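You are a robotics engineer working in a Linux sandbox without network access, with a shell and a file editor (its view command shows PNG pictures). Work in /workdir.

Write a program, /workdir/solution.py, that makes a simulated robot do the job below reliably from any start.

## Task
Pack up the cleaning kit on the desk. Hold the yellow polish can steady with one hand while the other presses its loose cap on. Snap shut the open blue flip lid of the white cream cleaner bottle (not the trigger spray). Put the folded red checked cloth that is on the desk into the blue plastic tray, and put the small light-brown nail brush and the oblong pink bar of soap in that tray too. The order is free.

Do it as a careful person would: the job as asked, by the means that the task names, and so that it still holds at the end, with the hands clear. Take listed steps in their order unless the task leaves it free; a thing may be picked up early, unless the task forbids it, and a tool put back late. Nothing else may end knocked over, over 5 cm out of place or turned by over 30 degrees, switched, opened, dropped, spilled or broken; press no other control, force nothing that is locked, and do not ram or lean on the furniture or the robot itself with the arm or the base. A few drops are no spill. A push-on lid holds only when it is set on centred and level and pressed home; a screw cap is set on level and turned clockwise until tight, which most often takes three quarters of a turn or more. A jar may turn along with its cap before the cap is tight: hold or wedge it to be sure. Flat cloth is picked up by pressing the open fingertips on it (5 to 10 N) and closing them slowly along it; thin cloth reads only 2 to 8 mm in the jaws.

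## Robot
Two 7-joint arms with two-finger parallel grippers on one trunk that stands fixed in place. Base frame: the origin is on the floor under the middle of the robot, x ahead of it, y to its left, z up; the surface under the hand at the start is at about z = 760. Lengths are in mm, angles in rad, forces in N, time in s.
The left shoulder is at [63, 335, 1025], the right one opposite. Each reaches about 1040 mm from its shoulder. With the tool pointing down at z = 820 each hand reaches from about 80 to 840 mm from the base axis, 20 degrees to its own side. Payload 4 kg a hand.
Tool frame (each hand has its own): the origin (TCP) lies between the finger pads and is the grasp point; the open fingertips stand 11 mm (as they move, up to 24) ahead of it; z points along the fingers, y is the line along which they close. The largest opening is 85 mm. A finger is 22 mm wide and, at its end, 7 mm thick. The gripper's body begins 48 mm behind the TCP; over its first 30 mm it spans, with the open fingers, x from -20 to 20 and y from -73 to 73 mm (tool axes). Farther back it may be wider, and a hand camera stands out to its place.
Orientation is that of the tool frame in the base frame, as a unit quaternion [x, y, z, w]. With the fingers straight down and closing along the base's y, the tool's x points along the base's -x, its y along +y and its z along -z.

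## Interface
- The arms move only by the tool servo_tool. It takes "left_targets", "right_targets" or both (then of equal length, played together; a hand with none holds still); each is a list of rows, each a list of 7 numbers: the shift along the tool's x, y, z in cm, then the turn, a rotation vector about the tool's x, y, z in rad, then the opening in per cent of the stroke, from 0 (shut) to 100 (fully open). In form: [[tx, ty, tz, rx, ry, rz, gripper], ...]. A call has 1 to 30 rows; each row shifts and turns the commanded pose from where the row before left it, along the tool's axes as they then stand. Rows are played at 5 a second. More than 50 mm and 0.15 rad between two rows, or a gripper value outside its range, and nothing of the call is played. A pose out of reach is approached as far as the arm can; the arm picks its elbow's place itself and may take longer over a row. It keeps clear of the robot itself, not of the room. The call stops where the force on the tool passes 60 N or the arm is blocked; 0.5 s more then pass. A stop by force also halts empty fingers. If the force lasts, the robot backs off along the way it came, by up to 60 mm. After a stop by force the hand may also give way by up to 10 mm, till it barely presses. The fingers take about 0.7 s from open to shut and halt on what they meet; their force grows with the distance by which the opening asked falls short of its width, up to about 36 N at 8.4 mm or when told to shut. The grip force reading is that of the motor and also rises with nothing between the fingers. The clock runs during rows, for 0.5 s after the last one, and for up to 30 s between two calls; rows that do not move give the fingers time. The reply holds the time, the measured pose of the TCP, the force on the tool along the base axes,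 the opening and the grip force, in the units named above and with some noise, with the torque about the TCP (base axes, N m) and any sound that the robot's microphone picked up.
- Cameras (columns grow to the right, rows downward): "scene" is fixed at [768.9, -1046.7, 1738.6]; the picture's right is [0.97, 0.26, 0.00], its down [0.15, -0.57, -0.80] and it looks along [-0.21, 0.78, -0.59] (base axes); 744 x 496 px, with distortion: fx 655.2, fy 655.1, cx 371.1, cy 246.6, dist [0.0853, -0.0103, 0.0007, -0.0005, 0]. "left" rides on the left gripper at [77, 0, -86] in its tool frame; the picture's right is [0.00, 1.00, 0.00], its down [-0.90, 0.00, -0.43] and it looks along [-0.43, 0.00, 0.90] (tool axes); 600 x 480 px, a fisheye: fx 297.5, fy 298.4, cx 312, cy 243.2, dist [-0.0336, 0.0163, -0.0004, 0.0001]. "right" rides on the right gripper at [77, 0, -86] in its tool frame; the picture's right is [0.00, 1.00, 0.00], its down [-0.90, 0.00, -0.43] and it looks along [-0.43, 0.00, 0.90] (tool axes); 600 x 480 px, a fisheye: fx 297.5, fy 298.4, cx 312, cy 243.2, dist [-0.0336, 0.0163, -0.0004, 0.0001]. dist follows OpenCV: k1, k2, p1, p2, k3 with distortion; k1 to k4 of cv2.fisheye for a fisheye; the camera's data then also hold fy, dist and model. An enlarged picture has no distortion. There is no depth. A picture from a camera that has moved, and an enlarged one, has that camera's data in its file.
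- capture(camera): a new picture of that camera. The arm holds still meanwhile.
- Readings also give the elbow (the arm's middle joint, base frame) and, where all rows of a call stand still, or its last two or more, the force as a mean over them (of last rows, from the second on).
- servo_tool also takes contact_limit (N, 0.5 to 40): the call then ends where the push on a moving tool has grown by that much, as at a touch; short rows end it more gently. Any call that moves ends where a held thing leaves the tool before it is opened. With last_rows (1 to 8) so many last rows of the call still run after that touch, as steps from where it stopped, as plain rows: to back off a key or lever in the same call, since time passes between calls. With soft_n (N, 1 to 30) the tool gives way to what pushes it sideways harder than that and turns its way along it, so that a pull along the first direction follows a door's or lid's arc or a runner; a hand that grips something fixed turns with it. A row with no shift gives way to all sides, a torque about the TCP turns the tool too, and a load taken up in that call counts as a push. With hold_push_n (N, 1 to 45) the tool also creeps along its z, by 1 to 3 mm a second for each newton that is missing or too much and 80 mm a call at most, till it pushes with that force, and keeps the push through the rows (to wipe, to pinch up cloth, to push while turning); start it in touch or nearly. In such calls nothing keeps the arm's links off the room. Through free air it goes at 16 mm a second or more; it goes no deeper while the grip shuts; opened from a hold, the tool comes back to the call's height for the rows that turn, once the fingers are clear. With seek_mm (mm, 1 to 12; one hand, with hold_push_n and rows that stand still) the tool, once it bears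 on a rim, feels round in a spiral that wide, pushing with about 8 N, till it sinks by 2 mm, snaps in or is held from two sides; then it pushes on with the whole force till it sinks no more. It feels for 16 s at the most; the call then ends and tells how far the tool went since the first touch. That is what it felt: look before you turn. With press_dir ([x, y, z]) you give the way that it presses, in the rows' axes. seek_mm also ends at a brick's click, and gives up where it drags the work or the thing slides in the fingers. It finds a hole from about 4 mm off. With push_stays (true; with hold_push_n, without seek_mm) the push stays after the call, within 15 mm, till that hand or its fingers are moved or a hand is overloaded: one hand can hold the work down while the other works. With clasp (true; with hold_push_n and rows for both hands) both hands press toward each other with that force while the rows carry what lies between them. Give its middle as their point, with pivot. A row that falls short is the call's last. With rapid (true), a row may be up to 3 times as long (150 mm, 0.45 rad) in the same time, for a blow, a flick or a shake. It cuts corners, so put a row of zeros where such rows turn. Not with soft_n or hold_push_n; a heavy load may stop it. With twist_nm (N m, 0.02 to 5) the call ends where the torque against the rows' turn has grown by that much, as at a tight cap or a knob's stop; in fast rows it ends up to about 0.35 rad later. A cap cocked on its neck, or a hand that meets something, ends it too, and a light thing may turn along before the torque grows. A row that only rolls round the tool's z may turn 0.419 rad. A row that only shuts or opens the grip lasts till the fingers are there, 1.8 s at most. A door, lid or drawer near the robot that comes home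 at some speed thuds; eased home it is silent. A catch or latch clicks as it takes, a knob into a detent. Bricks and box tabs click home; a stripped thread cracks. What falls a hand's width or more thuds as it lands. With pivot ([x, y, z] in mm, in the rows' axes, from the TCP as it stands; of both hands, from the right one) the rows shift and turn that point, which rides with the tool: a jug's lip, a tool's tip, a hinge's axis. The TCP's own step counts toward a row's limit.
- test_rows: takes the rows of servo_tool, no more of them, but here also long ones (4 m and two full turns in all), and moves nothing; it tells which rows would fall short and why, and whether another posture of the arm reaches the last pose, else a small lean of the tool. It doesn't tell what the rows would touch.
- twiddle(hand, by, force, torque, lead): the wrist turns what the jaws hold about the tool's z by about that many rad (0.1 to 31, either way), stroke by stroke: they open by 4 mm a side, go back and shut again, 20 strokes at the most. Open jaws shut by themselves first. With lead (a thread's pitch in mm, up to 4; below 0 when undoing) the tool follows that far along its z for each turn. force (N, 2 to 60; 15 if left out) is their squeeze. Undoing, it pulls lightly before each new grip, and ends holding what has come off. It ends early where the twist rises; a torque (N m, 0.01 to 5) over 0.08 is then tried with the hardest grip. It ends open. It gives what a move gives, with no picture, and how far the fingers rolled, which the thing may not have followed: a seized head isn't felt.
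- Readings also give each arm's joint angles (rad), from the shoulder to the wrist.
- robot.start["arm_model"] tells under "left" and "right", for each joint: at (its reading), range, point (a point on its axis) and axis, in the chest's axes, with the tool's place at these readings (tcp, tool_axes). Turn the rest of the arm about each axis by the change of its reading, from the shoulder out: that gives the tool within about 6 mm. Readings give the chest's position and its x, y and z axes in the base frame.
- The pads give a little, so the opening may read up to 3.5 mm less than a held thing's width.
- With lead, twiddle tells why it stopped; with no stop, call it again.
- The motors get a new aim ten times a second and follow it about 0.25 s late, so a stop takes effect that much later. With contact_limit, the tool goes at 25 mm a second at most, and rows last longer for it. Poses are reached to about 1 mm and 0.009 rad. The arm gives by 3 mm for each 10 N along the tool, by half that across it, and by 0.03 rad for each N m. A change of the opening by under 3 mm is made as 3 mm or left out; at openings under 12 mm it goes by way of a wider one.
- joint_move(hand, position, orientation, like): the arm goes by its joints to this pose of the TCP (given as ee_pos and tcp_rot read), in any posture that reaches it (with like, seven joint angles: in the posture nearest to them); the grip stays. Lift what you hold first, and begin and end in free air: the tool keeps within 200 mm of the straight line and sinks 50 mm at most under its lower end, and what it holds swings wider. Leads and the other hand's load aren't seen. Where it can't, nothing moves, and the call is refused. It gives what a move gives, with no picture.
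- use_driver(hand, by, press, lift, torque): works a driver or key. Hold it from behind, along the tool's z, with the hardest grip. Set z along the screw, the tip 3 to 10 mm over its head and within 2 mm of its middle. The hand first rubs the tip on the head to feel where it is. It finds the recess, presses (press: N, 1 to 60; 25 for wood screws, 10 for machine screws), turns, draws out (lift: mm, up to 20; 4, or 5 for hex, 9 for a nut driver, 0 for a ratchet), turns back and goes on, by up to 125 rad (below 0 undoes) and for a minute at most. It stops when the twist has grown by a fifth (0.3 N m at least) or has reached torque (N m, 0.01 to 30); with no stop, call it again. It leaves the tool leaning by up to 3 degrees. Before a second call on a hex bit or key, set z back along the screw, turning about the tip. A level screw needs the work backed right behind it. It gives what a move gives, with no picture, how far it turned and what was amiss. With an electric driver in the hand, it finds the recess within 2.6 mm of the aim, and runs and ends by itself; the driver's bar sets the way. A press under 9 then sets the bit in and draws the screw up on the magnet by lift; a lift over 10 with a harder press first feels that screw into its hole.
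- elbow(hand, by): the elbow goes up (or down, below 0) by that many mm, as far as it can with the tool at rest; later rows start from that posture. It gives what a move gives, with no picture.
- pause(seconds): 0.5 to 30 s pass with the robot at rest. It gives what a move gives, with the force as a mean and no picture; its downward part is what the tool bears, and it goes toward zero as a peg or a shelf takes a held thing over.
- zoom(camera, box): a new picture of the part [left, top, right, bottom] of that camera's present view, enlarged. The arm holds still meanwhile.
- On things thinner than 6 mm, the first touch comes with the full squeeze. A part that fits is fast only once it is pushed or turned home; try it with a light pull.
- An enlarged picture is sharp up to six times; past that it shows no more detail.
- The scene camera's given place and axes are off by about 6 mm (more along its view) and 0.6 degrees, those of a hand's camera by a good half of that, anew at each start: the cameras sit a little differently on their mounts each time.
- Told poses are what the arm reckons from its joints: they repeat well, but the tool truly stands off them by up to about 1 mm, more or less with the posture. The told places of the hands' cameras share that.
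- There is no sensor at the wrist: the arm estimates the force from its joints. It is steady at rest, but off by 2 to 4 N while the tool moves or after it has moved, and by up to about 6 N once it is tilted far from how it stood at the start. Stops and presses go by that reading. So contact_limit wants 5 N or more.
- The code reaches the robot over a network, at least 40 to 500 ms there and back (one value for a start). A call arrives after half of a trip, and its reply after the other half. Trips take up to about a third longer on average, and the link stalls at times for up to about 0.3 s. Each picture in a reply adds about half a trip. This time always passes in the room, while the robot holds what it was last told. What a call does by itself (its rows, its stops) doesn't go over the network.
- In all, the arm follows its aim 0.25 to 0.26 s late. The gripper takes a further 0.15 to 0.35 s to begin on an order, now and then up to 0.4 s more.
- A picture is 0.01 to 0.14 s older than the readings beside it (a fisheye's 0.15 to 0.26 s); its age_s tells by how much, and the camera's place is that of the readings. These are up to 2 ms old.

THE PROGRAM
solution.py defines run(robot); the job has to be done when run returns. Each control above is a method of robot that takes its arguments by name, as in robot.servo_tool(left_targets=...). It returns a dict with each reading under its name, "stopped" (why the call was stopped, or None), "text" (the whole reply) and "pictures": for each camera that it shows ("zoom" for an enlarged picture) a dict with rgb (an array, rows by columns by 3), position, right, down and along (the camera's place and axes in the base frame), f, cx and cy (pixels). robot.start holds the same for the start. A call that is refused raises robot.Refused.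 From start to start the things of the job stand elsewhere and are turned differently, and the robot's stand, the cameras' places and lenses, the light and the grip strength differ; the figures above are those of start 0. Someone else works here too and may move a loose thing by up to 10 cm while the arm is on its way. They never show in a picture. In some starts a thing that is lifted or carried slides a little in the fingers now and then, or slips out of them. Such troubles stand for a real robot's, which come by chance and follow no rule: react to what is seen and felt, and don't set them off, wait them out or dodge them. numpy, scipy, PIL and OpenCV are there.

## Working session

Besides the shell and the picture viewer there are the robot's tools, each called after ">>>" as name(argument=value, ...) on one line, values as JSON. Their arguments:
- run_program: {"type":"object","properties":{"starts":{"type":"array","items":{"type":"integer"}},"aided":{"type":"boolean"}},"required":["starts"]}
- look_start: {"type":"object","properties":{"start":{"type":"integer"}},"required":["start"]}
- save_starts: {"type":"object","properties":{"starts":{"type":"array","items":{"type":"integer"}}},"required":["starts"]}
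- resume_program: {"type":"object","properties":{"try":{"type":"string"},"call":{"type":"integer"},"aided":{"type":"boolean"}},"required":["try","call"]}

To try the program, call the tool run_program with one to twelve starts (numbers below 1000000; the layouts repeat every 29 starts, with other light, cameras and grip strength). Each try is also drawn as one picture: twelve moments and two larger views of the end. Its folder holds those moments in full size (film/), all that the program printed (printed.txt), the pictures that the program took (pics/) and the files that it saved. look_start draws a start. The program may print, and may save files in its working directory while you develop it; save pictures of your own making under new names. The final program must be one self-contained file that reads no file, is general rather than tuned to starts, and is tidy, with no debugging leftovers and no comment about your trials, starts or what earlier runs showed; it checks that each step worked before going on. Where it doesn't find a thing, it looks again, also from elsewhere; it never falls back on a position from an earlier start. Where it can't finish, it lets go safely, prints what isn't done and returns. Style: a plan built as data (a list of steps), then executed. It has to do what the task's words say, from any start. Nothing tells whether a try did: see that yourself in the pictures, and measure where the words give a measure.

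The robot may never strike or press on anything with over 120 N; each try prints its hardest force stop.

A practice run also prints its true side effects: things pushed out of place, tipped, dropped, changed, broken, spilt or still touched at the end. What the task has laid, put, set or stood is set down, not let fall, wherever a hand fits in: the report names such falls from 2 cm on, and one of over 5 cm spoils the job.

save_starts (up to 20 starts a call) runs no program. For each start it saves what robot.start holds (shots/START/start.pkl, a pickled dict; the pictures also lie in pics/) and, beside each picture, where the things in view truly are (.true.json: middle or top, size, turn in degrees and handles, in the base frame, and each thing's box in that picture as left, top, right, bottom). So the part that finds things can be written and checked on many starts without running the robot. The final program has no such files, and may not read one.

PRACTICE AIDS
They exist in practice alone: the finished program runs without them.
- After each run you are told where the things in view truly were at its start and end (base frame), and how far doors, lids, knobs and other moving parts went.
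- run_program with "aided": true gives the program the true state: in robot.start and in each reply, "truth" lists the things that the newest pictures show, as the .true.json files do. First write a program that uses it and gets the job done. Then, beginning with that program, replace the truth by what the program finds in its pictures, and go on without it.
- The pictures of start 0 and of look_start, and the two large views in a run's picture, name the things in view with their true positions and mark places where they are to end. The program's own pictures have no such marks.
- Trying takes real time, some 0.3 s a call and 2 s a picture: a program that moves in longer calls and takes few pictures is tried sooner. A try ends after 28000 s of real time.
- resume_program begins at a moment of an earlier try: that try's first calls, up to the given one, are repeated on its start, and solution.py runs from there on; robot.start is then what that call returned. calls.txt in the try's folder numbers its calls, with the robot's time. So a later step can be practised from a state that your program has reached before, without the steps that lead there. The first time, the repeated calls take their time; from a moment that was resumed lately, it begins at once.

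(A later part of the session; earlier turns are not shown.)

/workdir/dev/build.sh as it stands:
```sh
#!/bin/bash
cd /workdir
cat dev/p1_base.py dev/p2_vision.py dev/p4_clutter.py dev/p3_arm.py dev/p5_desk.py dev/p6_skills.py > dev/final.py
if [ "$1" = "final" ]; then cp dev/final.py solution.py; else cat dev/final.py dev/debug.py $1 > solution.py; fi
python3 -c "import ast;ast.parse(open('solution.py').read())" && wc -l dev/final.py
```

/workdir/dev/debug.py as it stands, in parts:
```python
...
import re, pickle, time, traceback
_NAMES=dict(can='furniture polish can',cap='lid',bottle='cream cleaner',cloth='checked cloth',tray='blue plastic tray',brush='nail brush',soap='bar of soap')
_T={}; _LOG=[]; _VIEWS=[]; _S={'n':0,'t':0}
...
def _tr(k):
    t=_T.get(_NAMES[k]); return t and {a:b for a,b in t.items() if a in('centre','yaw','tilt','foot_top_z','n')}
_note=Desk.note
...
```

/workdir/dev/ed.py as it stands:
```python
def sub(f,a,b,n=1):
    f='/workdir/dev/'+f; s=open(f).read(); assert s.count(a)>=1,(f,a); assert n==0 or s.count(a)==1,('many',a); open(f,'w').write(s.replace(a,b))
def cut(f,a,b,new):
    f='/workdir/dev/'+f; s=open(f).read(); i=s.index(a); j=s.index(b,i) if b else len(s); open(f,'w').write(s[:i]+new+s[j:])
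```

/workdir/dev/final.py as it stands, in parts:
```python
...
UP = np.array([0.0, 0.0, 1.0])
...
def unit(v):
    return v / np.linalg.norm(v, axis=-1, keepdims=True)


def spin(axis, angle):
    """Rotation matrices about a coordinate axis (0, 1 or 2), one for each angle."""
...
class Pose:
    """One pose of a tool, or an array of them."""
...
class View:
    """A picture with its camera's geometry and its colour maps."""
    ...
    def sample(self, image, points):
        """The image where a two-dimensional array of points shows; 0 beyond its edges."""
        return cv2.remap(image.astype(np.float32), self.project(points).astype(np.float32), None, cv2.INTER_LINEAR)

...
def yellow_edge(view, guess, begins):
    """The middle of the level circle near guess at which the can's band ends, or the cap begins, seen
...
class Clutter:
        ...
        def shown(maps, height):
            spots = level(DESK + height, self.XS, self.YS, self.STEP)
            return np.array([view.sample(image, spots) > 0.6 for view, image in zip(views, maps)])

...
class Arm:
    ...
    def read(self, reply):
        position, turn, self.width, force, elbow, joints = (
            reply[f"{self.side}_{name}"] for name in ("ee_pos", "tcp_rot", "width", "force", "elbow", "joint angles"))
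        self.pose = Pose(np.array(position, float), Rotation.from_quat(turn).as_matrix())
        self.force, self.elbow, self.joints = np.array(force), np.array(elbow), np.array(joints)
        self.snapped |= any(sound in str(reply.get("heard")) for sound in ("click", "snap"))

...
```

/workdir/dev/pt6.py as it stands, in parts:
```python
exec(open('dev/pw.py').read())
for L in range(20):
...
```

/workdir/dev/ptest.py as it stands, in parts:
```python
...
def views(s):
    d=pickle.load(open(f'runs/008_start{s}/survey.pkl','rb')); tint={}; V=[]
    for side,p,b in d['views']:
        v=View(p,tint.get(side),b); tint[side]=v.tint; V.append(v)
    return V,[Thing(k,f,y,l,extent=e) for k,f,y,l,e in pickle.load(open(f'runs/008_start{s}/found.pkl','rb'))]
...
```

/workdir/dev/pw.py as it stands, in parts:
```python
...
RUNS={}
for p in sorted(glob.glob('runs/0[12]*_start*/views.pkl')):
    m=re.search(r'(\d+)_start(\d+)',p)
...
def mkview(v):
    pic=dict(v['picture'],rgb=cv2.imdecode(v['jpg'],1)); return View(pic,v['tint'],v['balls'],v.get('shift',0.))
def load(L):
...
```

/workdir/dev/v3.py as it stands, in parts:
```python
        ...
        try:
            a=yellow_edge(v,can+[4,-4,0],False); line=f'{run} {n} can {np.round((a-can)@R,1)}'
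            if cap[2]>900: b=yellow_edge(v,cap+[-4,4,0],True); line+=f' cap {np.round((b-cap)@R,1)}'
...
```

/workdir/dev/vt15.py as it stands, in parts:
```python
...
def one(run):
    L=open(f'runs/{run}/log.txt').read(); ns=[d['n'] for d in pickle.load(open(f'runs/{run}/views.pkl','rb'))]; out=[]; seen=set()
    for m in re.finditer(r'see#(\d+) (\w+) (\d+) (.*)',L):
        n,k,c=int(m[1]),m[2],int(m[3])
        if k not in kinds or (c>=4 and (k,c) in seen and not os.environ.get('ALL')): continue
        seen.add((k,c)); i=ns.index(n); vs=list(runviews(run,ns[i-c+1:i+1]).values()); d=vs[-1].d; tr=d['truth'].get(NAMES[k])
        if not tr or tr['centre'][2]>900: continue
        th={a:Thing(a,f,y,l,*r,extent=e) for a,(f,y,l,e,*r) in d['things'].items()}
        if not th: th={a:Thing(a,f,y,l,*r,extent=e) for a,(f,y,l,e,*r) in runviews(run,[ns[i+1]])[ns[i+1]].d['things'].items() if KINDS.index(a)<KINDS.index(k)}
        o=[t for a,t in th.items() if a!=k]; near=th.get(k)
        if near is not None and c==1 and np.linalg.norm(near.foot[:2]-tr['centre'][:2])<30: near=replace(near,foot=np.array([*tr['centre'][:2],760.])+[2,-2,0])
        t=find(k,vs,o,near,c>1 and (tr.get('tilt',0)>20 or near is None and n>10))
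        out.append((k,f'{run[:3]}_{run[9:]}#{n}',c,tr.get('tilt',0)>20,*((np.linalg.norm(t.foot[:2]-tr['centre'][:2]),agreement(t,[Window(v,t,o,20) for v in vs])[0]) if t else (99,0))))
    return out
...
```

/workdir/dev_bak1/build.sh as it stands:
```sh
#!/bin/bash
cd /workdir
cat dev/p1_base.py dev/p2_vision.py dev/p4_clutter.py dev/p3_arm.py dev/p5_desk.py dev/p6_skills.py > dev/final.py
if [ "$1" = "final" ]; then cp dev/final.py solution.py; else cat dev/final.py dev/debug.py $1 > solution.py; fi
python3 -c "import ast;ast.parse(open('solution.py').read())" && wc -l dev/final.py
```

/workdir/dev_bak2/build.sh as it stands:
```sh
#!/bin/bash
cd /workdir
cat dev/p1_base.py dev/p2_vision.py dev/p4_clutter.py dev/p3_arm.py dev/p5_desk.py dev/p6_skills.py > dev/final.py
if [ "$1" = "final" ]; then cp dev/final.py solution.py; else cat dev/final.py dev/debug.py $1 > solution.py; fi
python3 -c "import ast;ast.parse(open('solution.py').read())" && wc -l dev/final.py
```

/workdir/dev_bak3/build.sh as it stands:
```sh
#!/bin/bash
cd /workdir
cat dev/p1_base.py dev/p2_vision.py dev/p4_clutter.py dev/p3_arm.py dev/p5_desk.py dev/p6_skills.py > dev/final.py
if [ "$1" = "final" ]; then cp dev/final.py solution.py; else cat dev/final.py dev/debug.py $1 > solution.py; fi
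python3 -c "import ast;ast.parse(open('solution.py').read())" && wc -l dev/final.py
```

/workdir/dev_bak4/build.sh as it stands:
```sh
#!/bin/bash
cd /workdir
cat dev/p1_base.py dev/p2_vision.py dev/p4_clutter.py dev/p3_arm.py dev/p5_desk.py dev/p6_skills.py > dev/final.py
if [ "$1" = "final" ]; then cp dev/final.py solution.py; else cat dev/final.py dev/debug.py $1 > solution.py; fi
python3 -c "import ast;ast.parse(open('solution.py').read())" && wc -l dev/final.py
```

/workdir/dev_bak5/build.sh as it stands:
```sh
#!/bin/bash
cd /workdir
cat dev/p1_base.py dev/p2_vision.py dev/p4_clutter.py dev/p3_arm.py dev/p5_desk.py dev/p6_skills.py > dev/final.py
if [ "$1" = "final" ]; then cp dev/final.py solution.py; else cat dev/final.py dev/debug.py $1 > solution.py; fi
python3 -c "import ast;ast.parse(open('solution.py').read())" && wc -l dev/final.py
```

View /workdir/view/a.png

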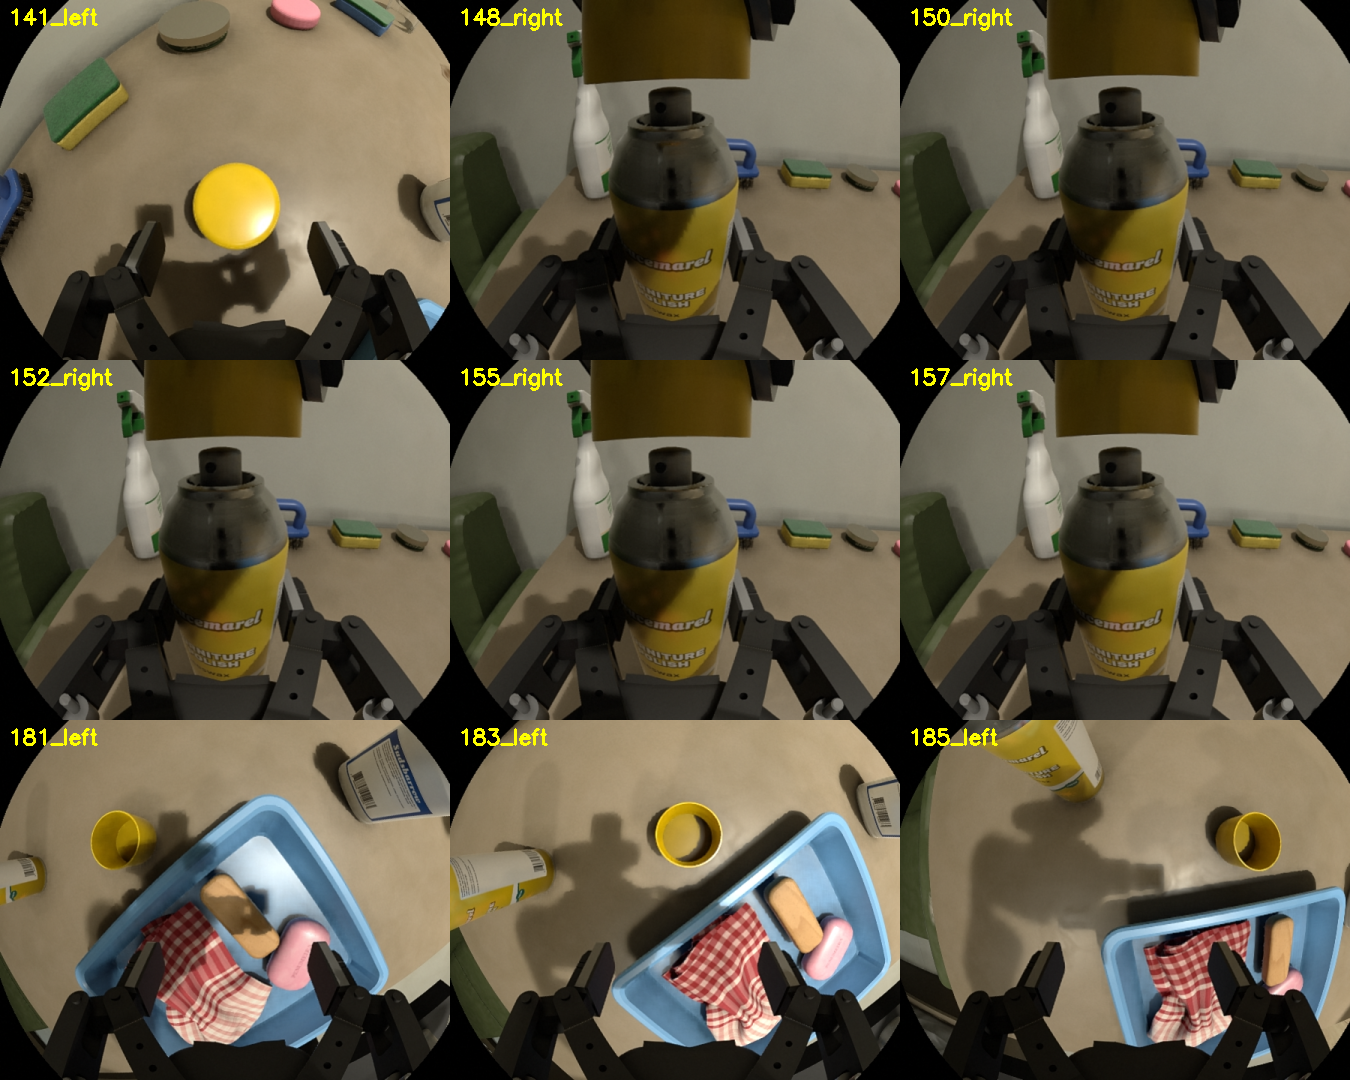

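```bash
cd /workdir; sed -n '/^class View/,/^class Window/p' solution.py | head -120; cat runs/027_start27/pics/148_right.json | head -c 600
```

```text
class View:
    """A picture with its camera's geometry and its colour maps."""

    def __init__(self, picture, tint=None, balls=None, shift=0.0):
        self.origin = np.array(picture["position"], float) + shift
        self.axes = Rotation.from_matrix([picture["right"], picture["down"], picture["along"]]).as_matrix()
        self.focal = np.array([picture["f"], picture.get("fy", picture["f"])])
        self.centre = np.array([picture["cx"], picture["cy"]]) - 0.5
        self.fisheye = picture.get("model") == "fisheye"
        self.dist = np.array(picture.get("dist", np.zeros(5)), float)
        rgb = cv2.GaussianBlur(np.asarray(picture["rgb"], np.float32), (0, 0), 0.8) + 4
        self.light, self.yellowness = rgb.mean(axis=2), rgb[..., 1] - rgb[..., 2]
        self.u, self.v = np.log(rgb[..., 0] / rgb[..., 1]), np.log(rgb[..., 2] / rgb[..., 1])
        self.tint = self.desk_tint() if tint is None else tint
        self.u -= self.tint[0]
        self.v -= self.tint[1]
        self.shade = np.clip(2.4 - 3 * self.light / self.tint[2], 0, 1)
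        self.clipped = np.clip((rgb[..., 0] - 250) / 6, 0, 1)   # where the red is more than the camera can take
        self.glare = np.clip(5 * self.light / self.tint[2] - 6.3, self.clipped, 1)
        self.lit = np.clip((rgb.max(axis=2) - 17) / 9, 0, 1)
        self.open = self.lit * self.free_of(balls)
        self.maps = {}

    def project(self, points):
        q = (points - self.origin) @ self.axes.T
        k = self.dist
        if self.fisheye:
            r = np.hypot(q[..., :1], q[..., 1:2]) + 1e-9
            t = np.arctan2(r, q[..., 2:])
            flat = q[..., :2] / r * t * np.polyval([k[3], k[2], k[1], k[0], 1], t * t)
        else:
            flat = q[..., :2] / np.maximum(q[..., 2:], 1e-3)
            r2 = np.minimum((flat ** 2).sum(axis=-1, keepdims=True), 3)
            flat = flat * np.polyval([k[4], k[1], k[0], 1], r2)
        return flat * self.focal + self.centre

    def rays(self, pixels):
        flat = (pixels - self.centre) / self.focal
        k = self.dist
        r = t = np.linalg.norm(flat, axis=-1, keepdims=True) + 1e-9
        for _ in range(6):
            t = r / np.polyval([k[3], k[2], k[1], k[0], 1] if self.fisheye else [k[4], k[1], k[0], 1], t * t)
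        t = t if self.fisheye else np.arctan(t)
        return np.concatenate([flat / r * np.sin(t), np.cos(t)], axis=-1) @ self.axes

    def sample(self, image, points):
        """The image where a two-dimensional array of points shows; 0 beyond its edges."""
        return cv2.remap(image.astype(np.float32), self.project(points).astype(np.float32), None, cv2.INTER_LINEAR)

    def desk_tint(self):
        """The bare desk's u, v and brightness."""
        colours = self.sample(np.dstack([self.u, self.v, self.light]), level(DESK, (400, 900), (-600, 400), 10))
        colours = colours[(colours[..., 0] > 0) & (colours[..., 1] < 0) & (colours[..., 2] > 45)]
        return colours[np.linalg.norm((colours - np.median(colours, axis=0))[:, :2], axis=1) < 0.05].mean(axis=0)

    def free_of(self, balls):
        """1 where the picture is not covered by the balls (x, y, z, radius) that stand for the robot."""
        height, width = self.light.shape
        if balls is None:
            return np.ones((height, width), np.float32)
        rays = self.rays(np.dstack(np.meshgrid(np.arange(1.5, width, 4), np.arange(1.5, height, 4))))
        offset = balls[:, :3] - self.origin
        far = np.linalg.norm(offset, axis=1)
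        ahead = (far > balls[:, 3] + 25) & (offset @ self.axes[2] > 0)
        edge = np.sqrt(1 - ((balls[ahead, 3] + 1.5) / far[ahead]) ** 2)
        covered = (rays @ unit(offset[ahead]).T > edge).any(axis=-1)
        return cv2.resize(1 - covered.astype(np.float32), (width, height))

    def colour(self, test):
        if test not in self.maps:
            self.maps[test] = (test(self) * self.lit).astype(np.float32)
        return self.maps[test]

    def telling(self, test):
        """How far each pixel can tell whether this colour is there."""
        return np.maximum(self.open * (1 - 0.85 * self.glare), self.colour(test))


def level(z, xs, ys, step):
    """A level grid of points; its rows run along x."""
    return stacked(np.arange(*xs, step)[:, None], np.arange(*ys, step), z)


def mount_error(view, tool):
    """How far a hand's camera sits off its told place, in the tool's axes: the shift that best lays
    the edges of the dark pads of the open fingers on the picture."""
    along = np.linspace(-22, 7, 8)
    edges = [((11, 44.3, z), (0, 1, 0)) for z in along] + [((-11, 42.7, z), (-1, 0, 0)) for z in along]
    edges += [((11, 50, z), (0, -1, 0)) for z in along[:4]]
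    edges += [((x, 42.7, 11), (0, 0, 1)) for x in np.linspace(-8, 8, 6)]
    points, outward = np.swapaxes(np.vstack([edges, np.multiply(edges, [1, -1, 1])]), 0, 1)
    light, best = np.log(view.light + 10), np.zeros(3)
    for step, count in ((1.2, 13), (0.25, 5)):
        shifts = best + step * np.column_stack(grid(*[np.arange(-count, count + 1)] * 3))
        inside, outside = (view.sample(light, tool.carry(points + mm * outward) - (shifts @ tool.R.T)[:, None])
                           for mm in (-0.9, 0.9))
        best = shifts[np.argmax(np.tanh(outside - inside).mean(axis=1))]
    return best


def past_walls(others, feet, eye, spots):
    """Which lines of sight come down on the same side of the tray's walls as low things at these feet lie."""
    tray = next((other for other in others if other.kind == "tray"), None)
    if tray is None:
        return True
    length, width, height = tray.size
    rim = eye + (spots - eye) * (DESK + height - eye[2]) / np.minimum((spots - eye)[..., 2:], -0.01)
    through = plan_distance(tray.local(rim), (length / 2, width / 2), tray.corner) < 0
    return through == (plan_distance(tray.local(feet), TRAY_FLOOR, 12) < 8)


class Window:
{"position": [695.2, 196.2, 962.7], "right": [0.0163, -0.9999, 0.0006], "down": [-0.5064, -0.0087, -0.8623], "along": [0.8622, 0.0138, -0.5065], "f": 297.5, "cx": 312.0, "cy": 243.2, "fy": 298.4, "dist": [-0.0336, 0.0163, -0.0004, 0.0001], "model": "fisheye", "age_s": 0.236}
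```

```bash
cd /workdir; cat > dev/ye1.py <<'E'
exec(open('dev/final.py').read())
import json
from PIL import Image
def ld(n,d='runs/027_start27'):
    p=json.load(open(f'{d}/pics/{n}.json')); p['rgb']=np.array(Image.open(f'{d}/pics/{n}.png').convert('RGB')); return View(p,np.array([0.2,-0.2,100]))
rows=[]
for n in '148_right 150_right 152_right 155_right 157_right 246_right'.split():
    v=ld(n); can=yellow_edge(v,np.array([777,196,920.]),False); cap=yellow_edge(v,np.array([777,196,962.]),True)
    print(n,np.round(can,1),np.round(cap,1))
    if n in('148_right','150_right'):
        guess=np.array([777,196,920.]); radius=27; under, way = v.origin * [1, 1, 0] + guess[2] * UP, (guess - v.origin) * [1, 1, 0]; far=np.linalg.norm(way)
        turns, rises = np.arange(-0.7, 0.7, 0.002), np.linspace(-15,-3,16)
        fan = under + spin(2, turns) @ unit(way) * math.sqrt(far ** 2 - radius ** 2)
        a=v.sample(v.yellowness, fan + rises[:, None, None] * UP).mean(axis=0); print(np.round(a[120:600:6]).astype(int).tolist())
        im=np.array(Image.open(f'runs/027_start27/pics/{n}.png').convert('RGB'))[100:360,170:440]; y=np.clip(v.yellowness[100:360,170:440]*3+30,0,255).astype(np.uint8)
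        rows.append(np.hstack([im,np.dstack([y]*3)]))
Image.fromarray(np.vstack(rows)).resize((1080,1040)).save('view/a.png')
E
python3 dev/ye1.py
```

```text
148_right [776.2 201.9 921.2] [767.1 204.6 959.8]
[24, 23, 24, 23, 23, 23, 23, 22, 22, 21, 21, 21, 20, 20, 19, 19, 42, 75, 78, 72, 66, 60, 54, 48, 42, 37, 31, 27, 23, 18, 16, 13, 10, 8, 7, 5, 5, 4, 5, 6, 6, 6, 6, 5, 4, 3, 4, 5, 6, 6, 6, 6, 6, 7, 7, 7, 7, 8, 8, 8, 9, 9, 10, 10, 12, 13, 14, 16, 17, 19, 22, 25, 27, 22, 20, 19, 19, 18, 19, 19]
150_right [776.  202.  921.5] [779.8 201.4 960. ]
[23, 23, 23, 23, 23, 23, 23, 23, 22, 22, 22, 21, 21, 20, 19, 19, 43, 75, 79, 73, 66, 60, 54, 48, 42, 37, 31, 27, 23, 19, 16, 14, 11, 9, 8, 6, 6, 5, 5, 6, 6, 6, 6, 5, 3, 3, 3, 5, 5, 6, 6, 6, 6, 7, 7, 7, 8, 8, 8, 8, 9, 9, 10, 10, 11, 13, 14, 16, 18, 20, 22, 25, 27, 23, 20, 19, 19, 19, 19, 19]
152_right [776.2 201.9 921.2] [777.4 201.1 959.8]
155_right [776.2 201.9 921.2] [773.3 202.6 960. ]
157_right [776.2 201.9 921.2] [784.7 200.3 960.2]
246_right [775.9 200.5 921. ] [774.7 200.8 960.5]
```

View /workdir/view/a.png

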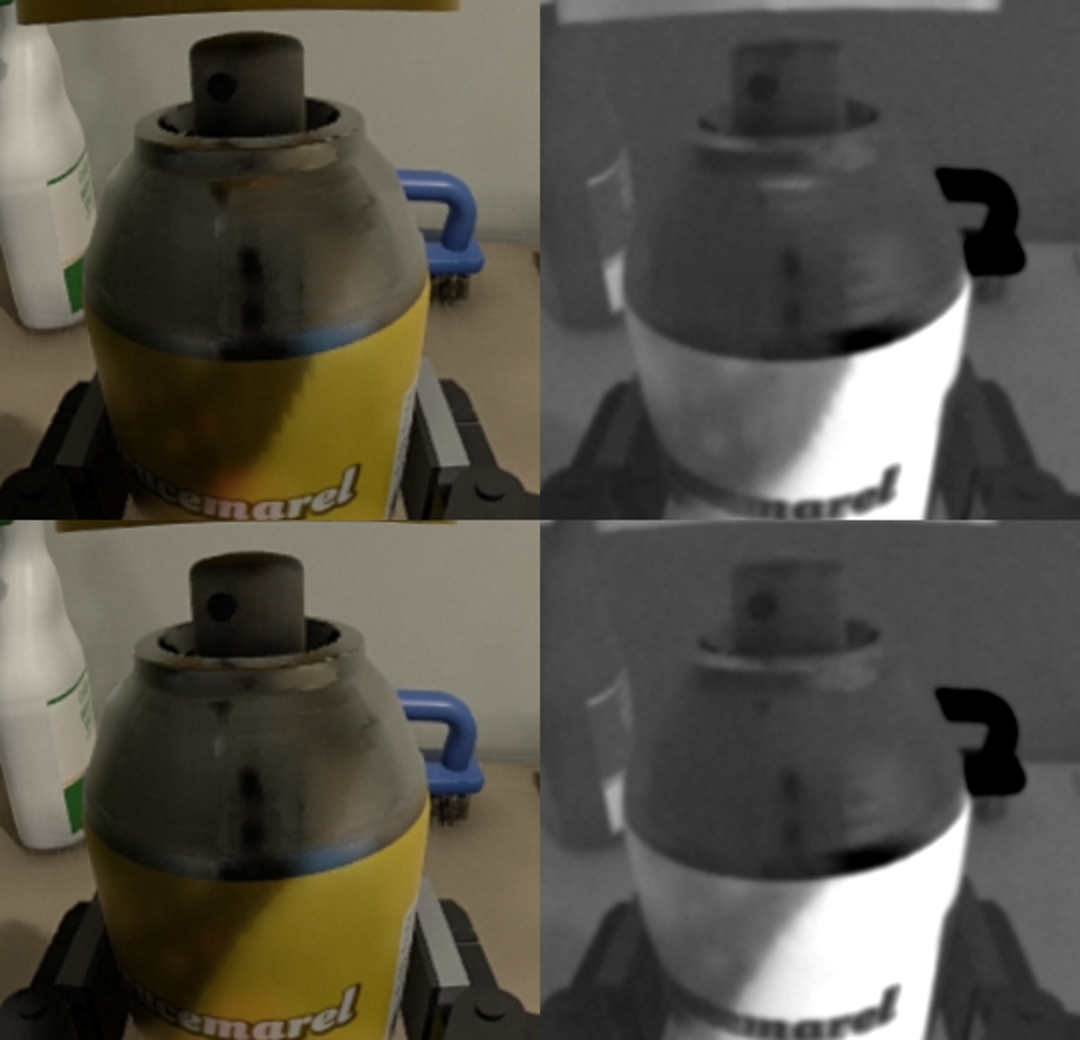

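```bash
cd /workdir; cat > dev/ye2.py <<'E'
exec(open('dev/ye1.py').read().split('rows=[]')[0])
for n in '148_right 150_right 152_right 155_right 157_right'.split():
    v=ld(n); out=[]
    for g in ([776,201,920.],[776,201,921.5],[776,201,918.5],[779,201,920.],[773,201,920.]):
        try: out.append(np.round(yellow_edge(v,np.array(g),False),1).tolist())
        except Trouble as e: out.append(None)
    print(n,'can',out); out=[]
    for g in ([776,201,960.],[776,201,963.],[776,201,957.],[770,201,960.],[782,201,960.]):
        try: out.append(np.round(yellow_edge(v,np.array(g),True),1).tolist())
        except Trouble as e: out.append(None)
    print('      cap',out)
E
python3 dev/ye2.py; cat runs/02[2345]*/log.txt | grep -E "edge can" | sed 's/.*err //' | python3 -c "
import sys,numpy as np
E=np.array([eval(l) for l in sys.stdin if l.startswith('[')]); d=np.linalg.norm(E[:,:2],axis=1); print(len(E),np.percentile(d,[50,90,99,100]))"; for f in runs/02[2345]*/log.txt; do grep -c "edge cap" $f; done | tr '\n' ' '
```

```text
148_right can [[776.2, 201.9, 921.2], [776.0, 202.0, 921.5], [776.2, 201.9, 921.2], [776.0, 202.0, 921.5], [776.2, 201.9, 921.2]]
      cap [[767.1, 204.5, 959.8], [767.1, 204.5, 959.8], [767.0, 204.4, 959.8], [767.2, 204.4, 959.8], [767.1, 204.5, 959.8]]
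150_right can [[776.0, 202.0, 921.5], [776.0, 202.0, 921.5], [776.2, 201.9, 921.2], [776.0, 202.0, 921.5], [776.2, 201.9, 921.2]]
      cap [[779.6, 201.5, 960.0], [779.6, 201.5, 960.0], [779.3, 201.4, 960.0], [767.3, 204.7, 960.5], [779.6, 201.5, 960.0]]
152_right can [[776.0, 202.0, 921.5], [776.0, 202.0, 921.5], [776.2, 201.9, 921.2], [776.0, 202.0, 921.5], [776.2, 201.9, 921.2]]
      cap [[777.2, 201.2, 959.8], [777.6, 201.2, 959.8], [766.5, 204.2, 960.2], [766.6, 204.2, 960.2], [777.6, 201.2, 959.8]]
155_right can [[776.2, 201.9, 921.2], [776.0, 202.0, 921.5], [776.2, 201.9, 921.2], [776.0, 202.0, 921.5], [776.2, 201.9, 921.2]]
      cap [[766.8, 204.4, 960.2], [773.3, 202.6, 960.0], [766.6, 204.3, 960.2], [766.8, 204.3, 960.2], [773.3, 202.6, 960.0]]
157_right can [[776.2, 201.9, 921.2], [776.0, 202.0, 921.5], [776.2, 201.9, 921.2], [776.0, 202.0, 921.5], [776.2, 201.9, 921.2]]
      cap [[784.4, 200.3, 960.2], [784.4, 200.3, 960.2], [784.2, 200.2, 960.2], [767.8, 204.8, 961.0], [784.4, 200.3, 960.2]]
98 [1.14017543 2.51453771 3.78259043 4.37378555]
2 2 2 2 2 2 2 1 3 2 1 2 2 2 2 2 1 1 1 1 1 2 1 2 1 
```

```bash
cd /workdir; grep -n yellowness dev/p*.py | cut -c1-110; python3 - <<'E'
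exec(open('/workdir/dev/ed.py').read())
sub('p2_vision.py','rgb[..., 1] - rgb[..., 2]','rgb[..., :2].min(axis=2) - rgb[..., 2]')
E
dev/build.sh final; python3 dev/ye2.py | grep cap
cat > dev/ye3.py <<'E'
exec(open('dev/pw.py').read())
rng=np.random.default_rng(0); R={k:[] for k in ('can0','can1','cap0','cap1')}
for p in sorted(glob.glob('runs/0[12][0-9]_start*/views.pkl')):
    if int(p[5:8])<16: continue
    log=open(p.replace('views.pkl','log.txt')).read()
    for v in pickle.load(open(p,'rb')):
        P=Pose(*v['poses'][v['side']]); T=v['truth']; can=T.get('furniture polish can'); cap=T.get('lid')
        if not can or abs(P.R[2,2])>0.2 or np.linalg.norm(P.p[:2]-can['centre'][:2])>125: continue
        w=mkview(v); new=w.yellowness; rgb=cv2.GaussianBlur(np.asarray(cv2.imdecode(v['jpg'],1),np.float32),(0,0),0.8); old=rgb[...,1]-rgb[...,2]
        jobs=[('can',np.array([*can['centre'][:2],920.]),False)]
        if cap and cap['n']==v['n'] and 970<cap['centre'][2]<1000 and np.linalg.norm(np.subtract(cap['centre'],can['centre'])[:2])<15: jobs.append(('cap',np.array([*cap['centre'][:2],cap['foot_top_z'][0]],float),True))
        for k,t,b in jobs:
            for _ in range(4):
                g=t+rng.normal(0,[4,4,1.5])
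                for i,y in enumerate((old,new)):
                    w.yellowness=y
                    try: e=np.linalg.norm((yellow_edge(w,g,b)-t)[:2])
                    except Trouble: e=99
                    R[k+str(i)].append(e)
                if e>6: print(p[5:-10],v['n'],k,round(e,1),round(R[k+'0'][-1],1))
for k,e in R.items(): print(k,len(e),np.round(np.percentile(e,[50,90,99,100]),1),(np.array(e)>5).sum())
E
python3 dev/ye3.py | tail -30
```

```text
dev/p2_vision.py:67:        self.light, self.yellowness = rgb.mean(axis=2), rgb[..., 1] - rgb[..., 2]
dev/p2_vision.py:338:    across = view.sample(view.yellowness, fan + rises[:, None, None] * UP).mean(axis=0)
dev/p2_vision.py:349:    slope = ndimage.gaussian_filter1d(view.sample(view.yellowness, front).mean(axis=1), 3
1761 dev/final.py
      cap [[771.3, 203.4, 959.5], [771.3, 203.4, 959.5], [771.1, 203.3, 959.5], [771.1, 203.4, 959.5], [771.3, 203.4, 959.5]]
      cap [[779.6, 201.5, 960.0], [779.6, 201.5, 960.0], [779.3, 201.4, 960.0], [779.3, 201.4, 960.0], [779.6, 201.5, 960.0]]
      cap [[776.5, 201.4, 959.8], [776.7, 201.4, 959.8], [776.5, 201.4, 959.8], [776.5, 201.4, 959.8], [776.7, 201.4, 959.8]]
      cap [[775.0, 202.1, 959.8], [775.0, 202.1, 959.8], [774.8, 202.0, 959.8], [774.8, 202.0, 959.8], [775.0, 202.1, 959.8]]
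      cap [[784.4, 200.3, 960.2], [784.4, 200.3, 960.2], [784.2, 200.2, 960.2], [784.5, 200.2, 960.2], [784.4, 200.3, 960.2]]
016_start34 105 can 6.6 6.6
018_start41 361 cap 7.2 7.4
020_start40 145 can 6.1 4.7
020_start58 130 can 99 99
021_start59 163 can 6.5 5.1
021_start60 27 cap 99 99
021_start60 27 cap 8.2 99
021_start60 29 cap 99 99
021_start60 29 cap 99 99
021_start60 31 cap 12.5 12.5
021_start60 31 cap 99 99
021_start60 31 cap 99 99
021_start62 29 cap 99 99
021_start62 31 cap 99 99
021_start62 31 cap 99 99
021_start62 31 cap 99 99
024_start74 119 can 13.8 13.7
024_start74 119 can 13.7 13.5
can0 944 [ 1.4  2.7  4.8 99. ] 9
can1 944 [ 1.6  3.   5.2 99. ] 11
cap0 324 [ 1.7  3.5 99.  99. ] 14
cap1 324 [ 1.7  3.6 99.  99. ] 12
```

```bash
cd /workdir; cat > dev/ye4.py <<'E'
exec(open('dev/pw.py').read())
ims=[]
for run,n in (('021_start60',27),('021_start60',31),('021_start62',31),('024_start74',119),('020_start58',130),('018_start41',361)):
    v=[v for v in pickle.load(open(f'runs/{run}/views.pkl','rb')) if v['n']==n][0]
    im=cv2.imdecode(v['jpg'],1)[...,::-1].copy(); im=cv2.resize(im,(450,360),interpolation=cv2.INTER_AREA); cv2.putText(im,f'{run} {n}',(8,350),0,.6,(0,255,255),2); ims.append(im)
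    print(run,n,v['truth']['lid']['centre'],v['truth']['lid'].get('tilt'),v['truth']['furniture polish can']['centre'])
cv2.imwrite('view/a.png',np.vstack([np.hstack(ims[i:i+3]) for i in (0,3)]))
E
python3 dev/ye4.py; grep -A3 -E "^#(26|28|30) " runs/021_start60/log.txt | cut -c1-130
```

```text
021_start60 27 [771.0, 28.0, 977.0] 9 [770.0, 24.0, 858.0]
021_start60 31 [770.0, 20.0, 977.0] 9 [770.0, 24.0, 858.0]
021_start62 31 [796.0, 114.0, 977.0] 9 [798.0, 112.0, 858.0]
024_start74 119 [770.0, -27.0, 987.0] 1 [770.0, -28.0, 858.0]
020_start58 130 [682.0, -105.0, 986.0] 1 [683.0, -107.0, 858.0]
018_start41 361 [708.0, 240.0, 989.0] 1 [709.0, 242.0, 858.0]
#26 t83 r 3 [769.1,26.2,995.4] [60,40] F[-1,0,2] w56.4 J[-0.8,0.8,0.3,0.9,0.6]   [cap [-10,1,16] t9]
   edge can [769.4,24.7,921] err [-0.6,0.7,1]
   edge cap [769.5,30.5,953.6] err [-1.5,2.5,7.6]
#28 t85 r 2 [768.9,20.7,995.1] [60,40] F[-1,-1,1] w56.4 J[-0.8,0.9,0.3,0.9,0.6]   [cap [-10,0,15] t9]
   edge can [769.4,24.7,921] err [-0.6,0.7,1]
   edge cap [770,26.3,954.1] err [-0,4.3,8.1]
#30 t87 r 1 [767.9,18.3,995.1] [60,40] F[0,-0,1] w56.4 J[-0.8,0.9,0.3,0.9,0.6]   [cap [-10,1,15] t9]
   edge can [769.1,25,921.2] err [-0.9,1,1.2]
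   edge cap [769,24.7,953.8] err [-1,4.7,7.9]
#32 t90 r 13 6 [768,19.1,972] [60,40] F[0,-2,1] w56.4 J[-0.8,0.9,0.3,0.8,0.6] STOP r11 touch  [cap [-10,1,15] t9]
```

View /workdir/view/a.png

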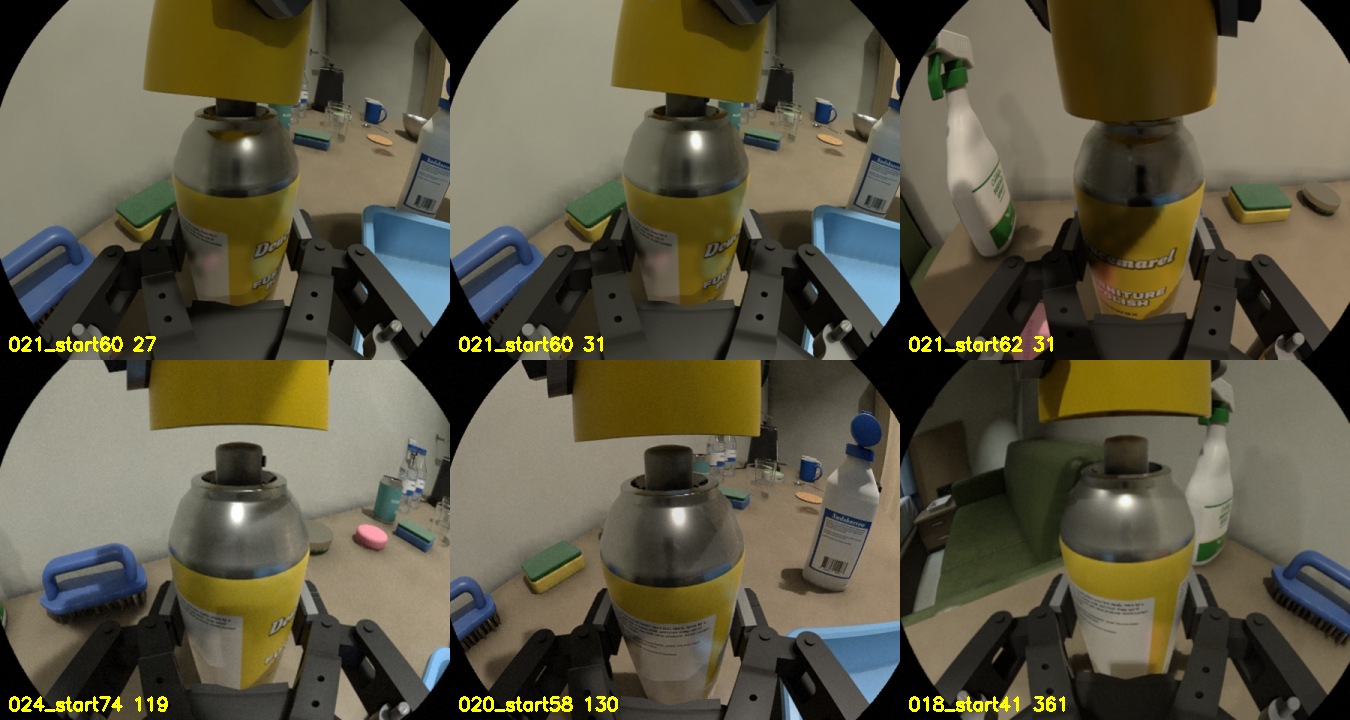

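```bash
cd /workdir; python3 - <<'E'
import cv2,numpy as np,json
names='195_left 197_left 209_left 219_left 231_right 238_left'.split()
ims=[]
for n in names:
    im=cv2.imread(f'runs/027_start27/pics/{n}.png'); im=cv2.resize(im,(450,360),interpolation=cv2.INTER_AREA); cv2.putText(im,n,(8,24),0,.7,(0,255,255),2); ims.append(im)
for n in '185_left 195_left 197_left 206_right 209_left 211_left 213_right 217_left 219_left 221_left 231_right 233_right 238_left 240_left 246_right'.split():
    j=json.load(open(f'runs/027_start27/pics/{n}.json')); print(n,j['position'],j['along'])
f=[cv2.resize(cv2.imread(p),(450,281)) for p in ('runs/027_start27/film/08_259s.png','runs/027_start27/film/09_328s.png','runs/027_start27/film/10_389s.png')]
cv2.imwrite('view/a.png',np.vstack([np.hstack(ims[i:i+3]) for i in range(0,6,3)]+[np.hstack(f)]))
E
```

```text
185_left [699.2, 129.9, 998.8] [-0.2342, -0.0174, -0.972]
195_left [612.7, -20.0, 940.0] [0.6167, 0.1994, -0.7616]
197_left [623.8, -16.4, 896.4] [0.6165, 0.2008, -0.7613]
206_right [452.4, -339.2, 1243.5] [0.1795, 0.0173, -0.9836]
209_left [452.5, 119.4, 1244.5] [0.1778, -0.0179, -0.9839]
211_left [667.2, 297.5, 1243.8] [0.0471, 0.0019, -0.9989]
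213_right [668.7, -139.6, 1241.7] [0.0449, 0.0021, -0.999]
217_left [597.1, 327.2, 998.6] [-0.2277, -0.0507, -0.9724]
219_left [574.5, 439.7, 999.5] [-0.2285, -0.0469, -0.9724]
221_left [549.9, 552.8, 998.7] [-0.2282, -0.0489, -0.9723]
231_right [576.9, 196.8, 973.6] [0.8633, 0.0173, -0.5045]
233_right [637.2, 196.2, 965.4] [0.8586, 0.0124, -0.5125]
238_left [629.1, 448.7, 981.4] [-0.2273, -0.0602, -0.972]
240_left [640.5, 451.6, 937.1] [-0.2368, -0.0608, -0.9697]
246_right [695.1, 195.3, 961.3] [0.8629, 0.0113, -0.5052]
```

View /workdir/view/a.png

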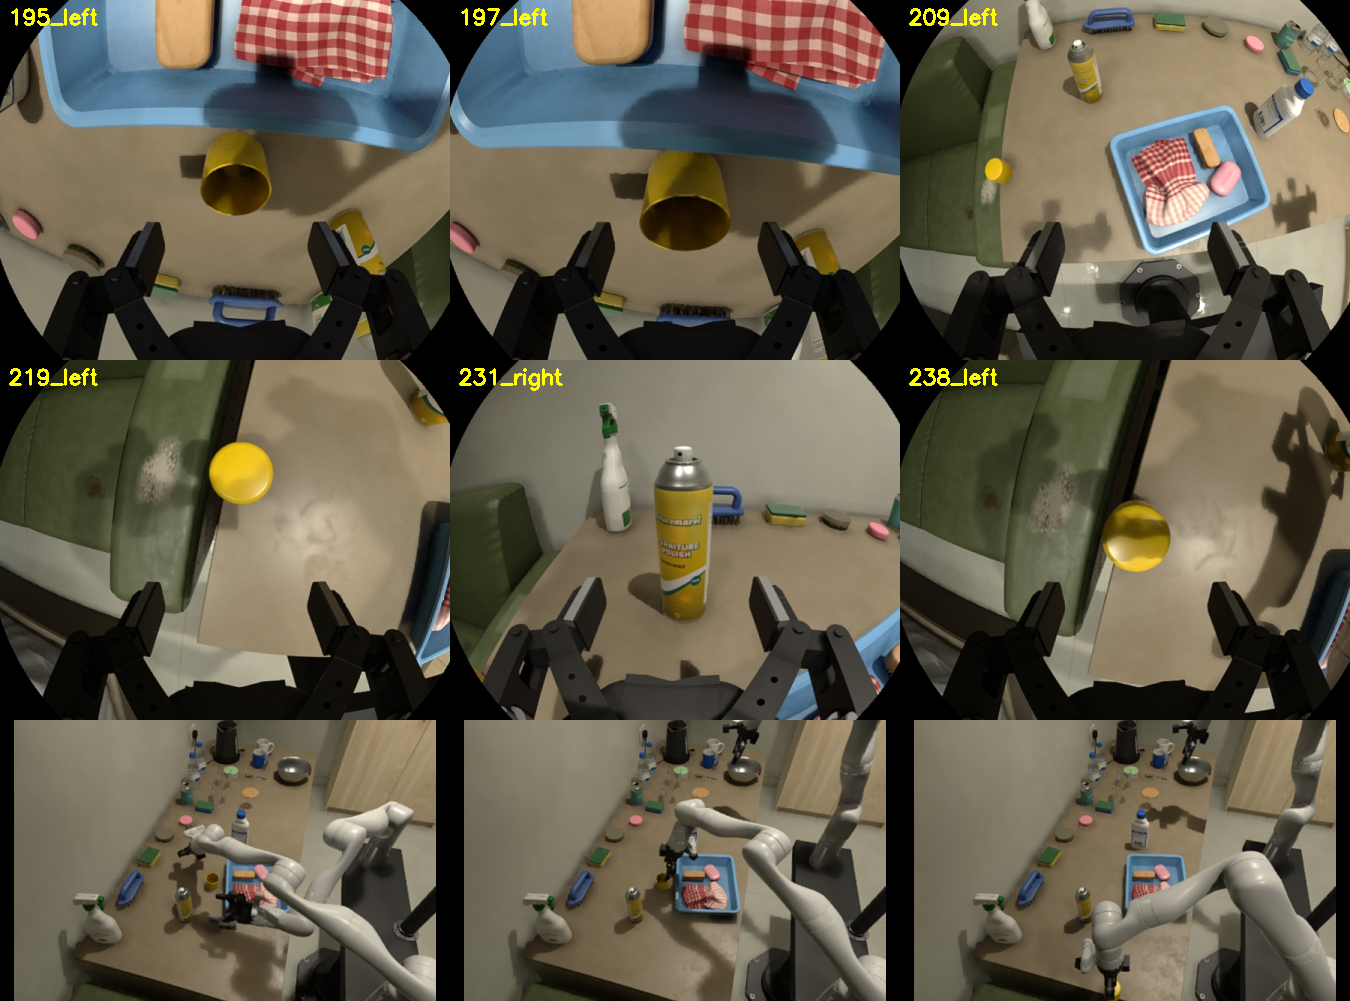

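```bash
cd /workdir
dev/build.sh
```

```text
1761 dev/final.py
```

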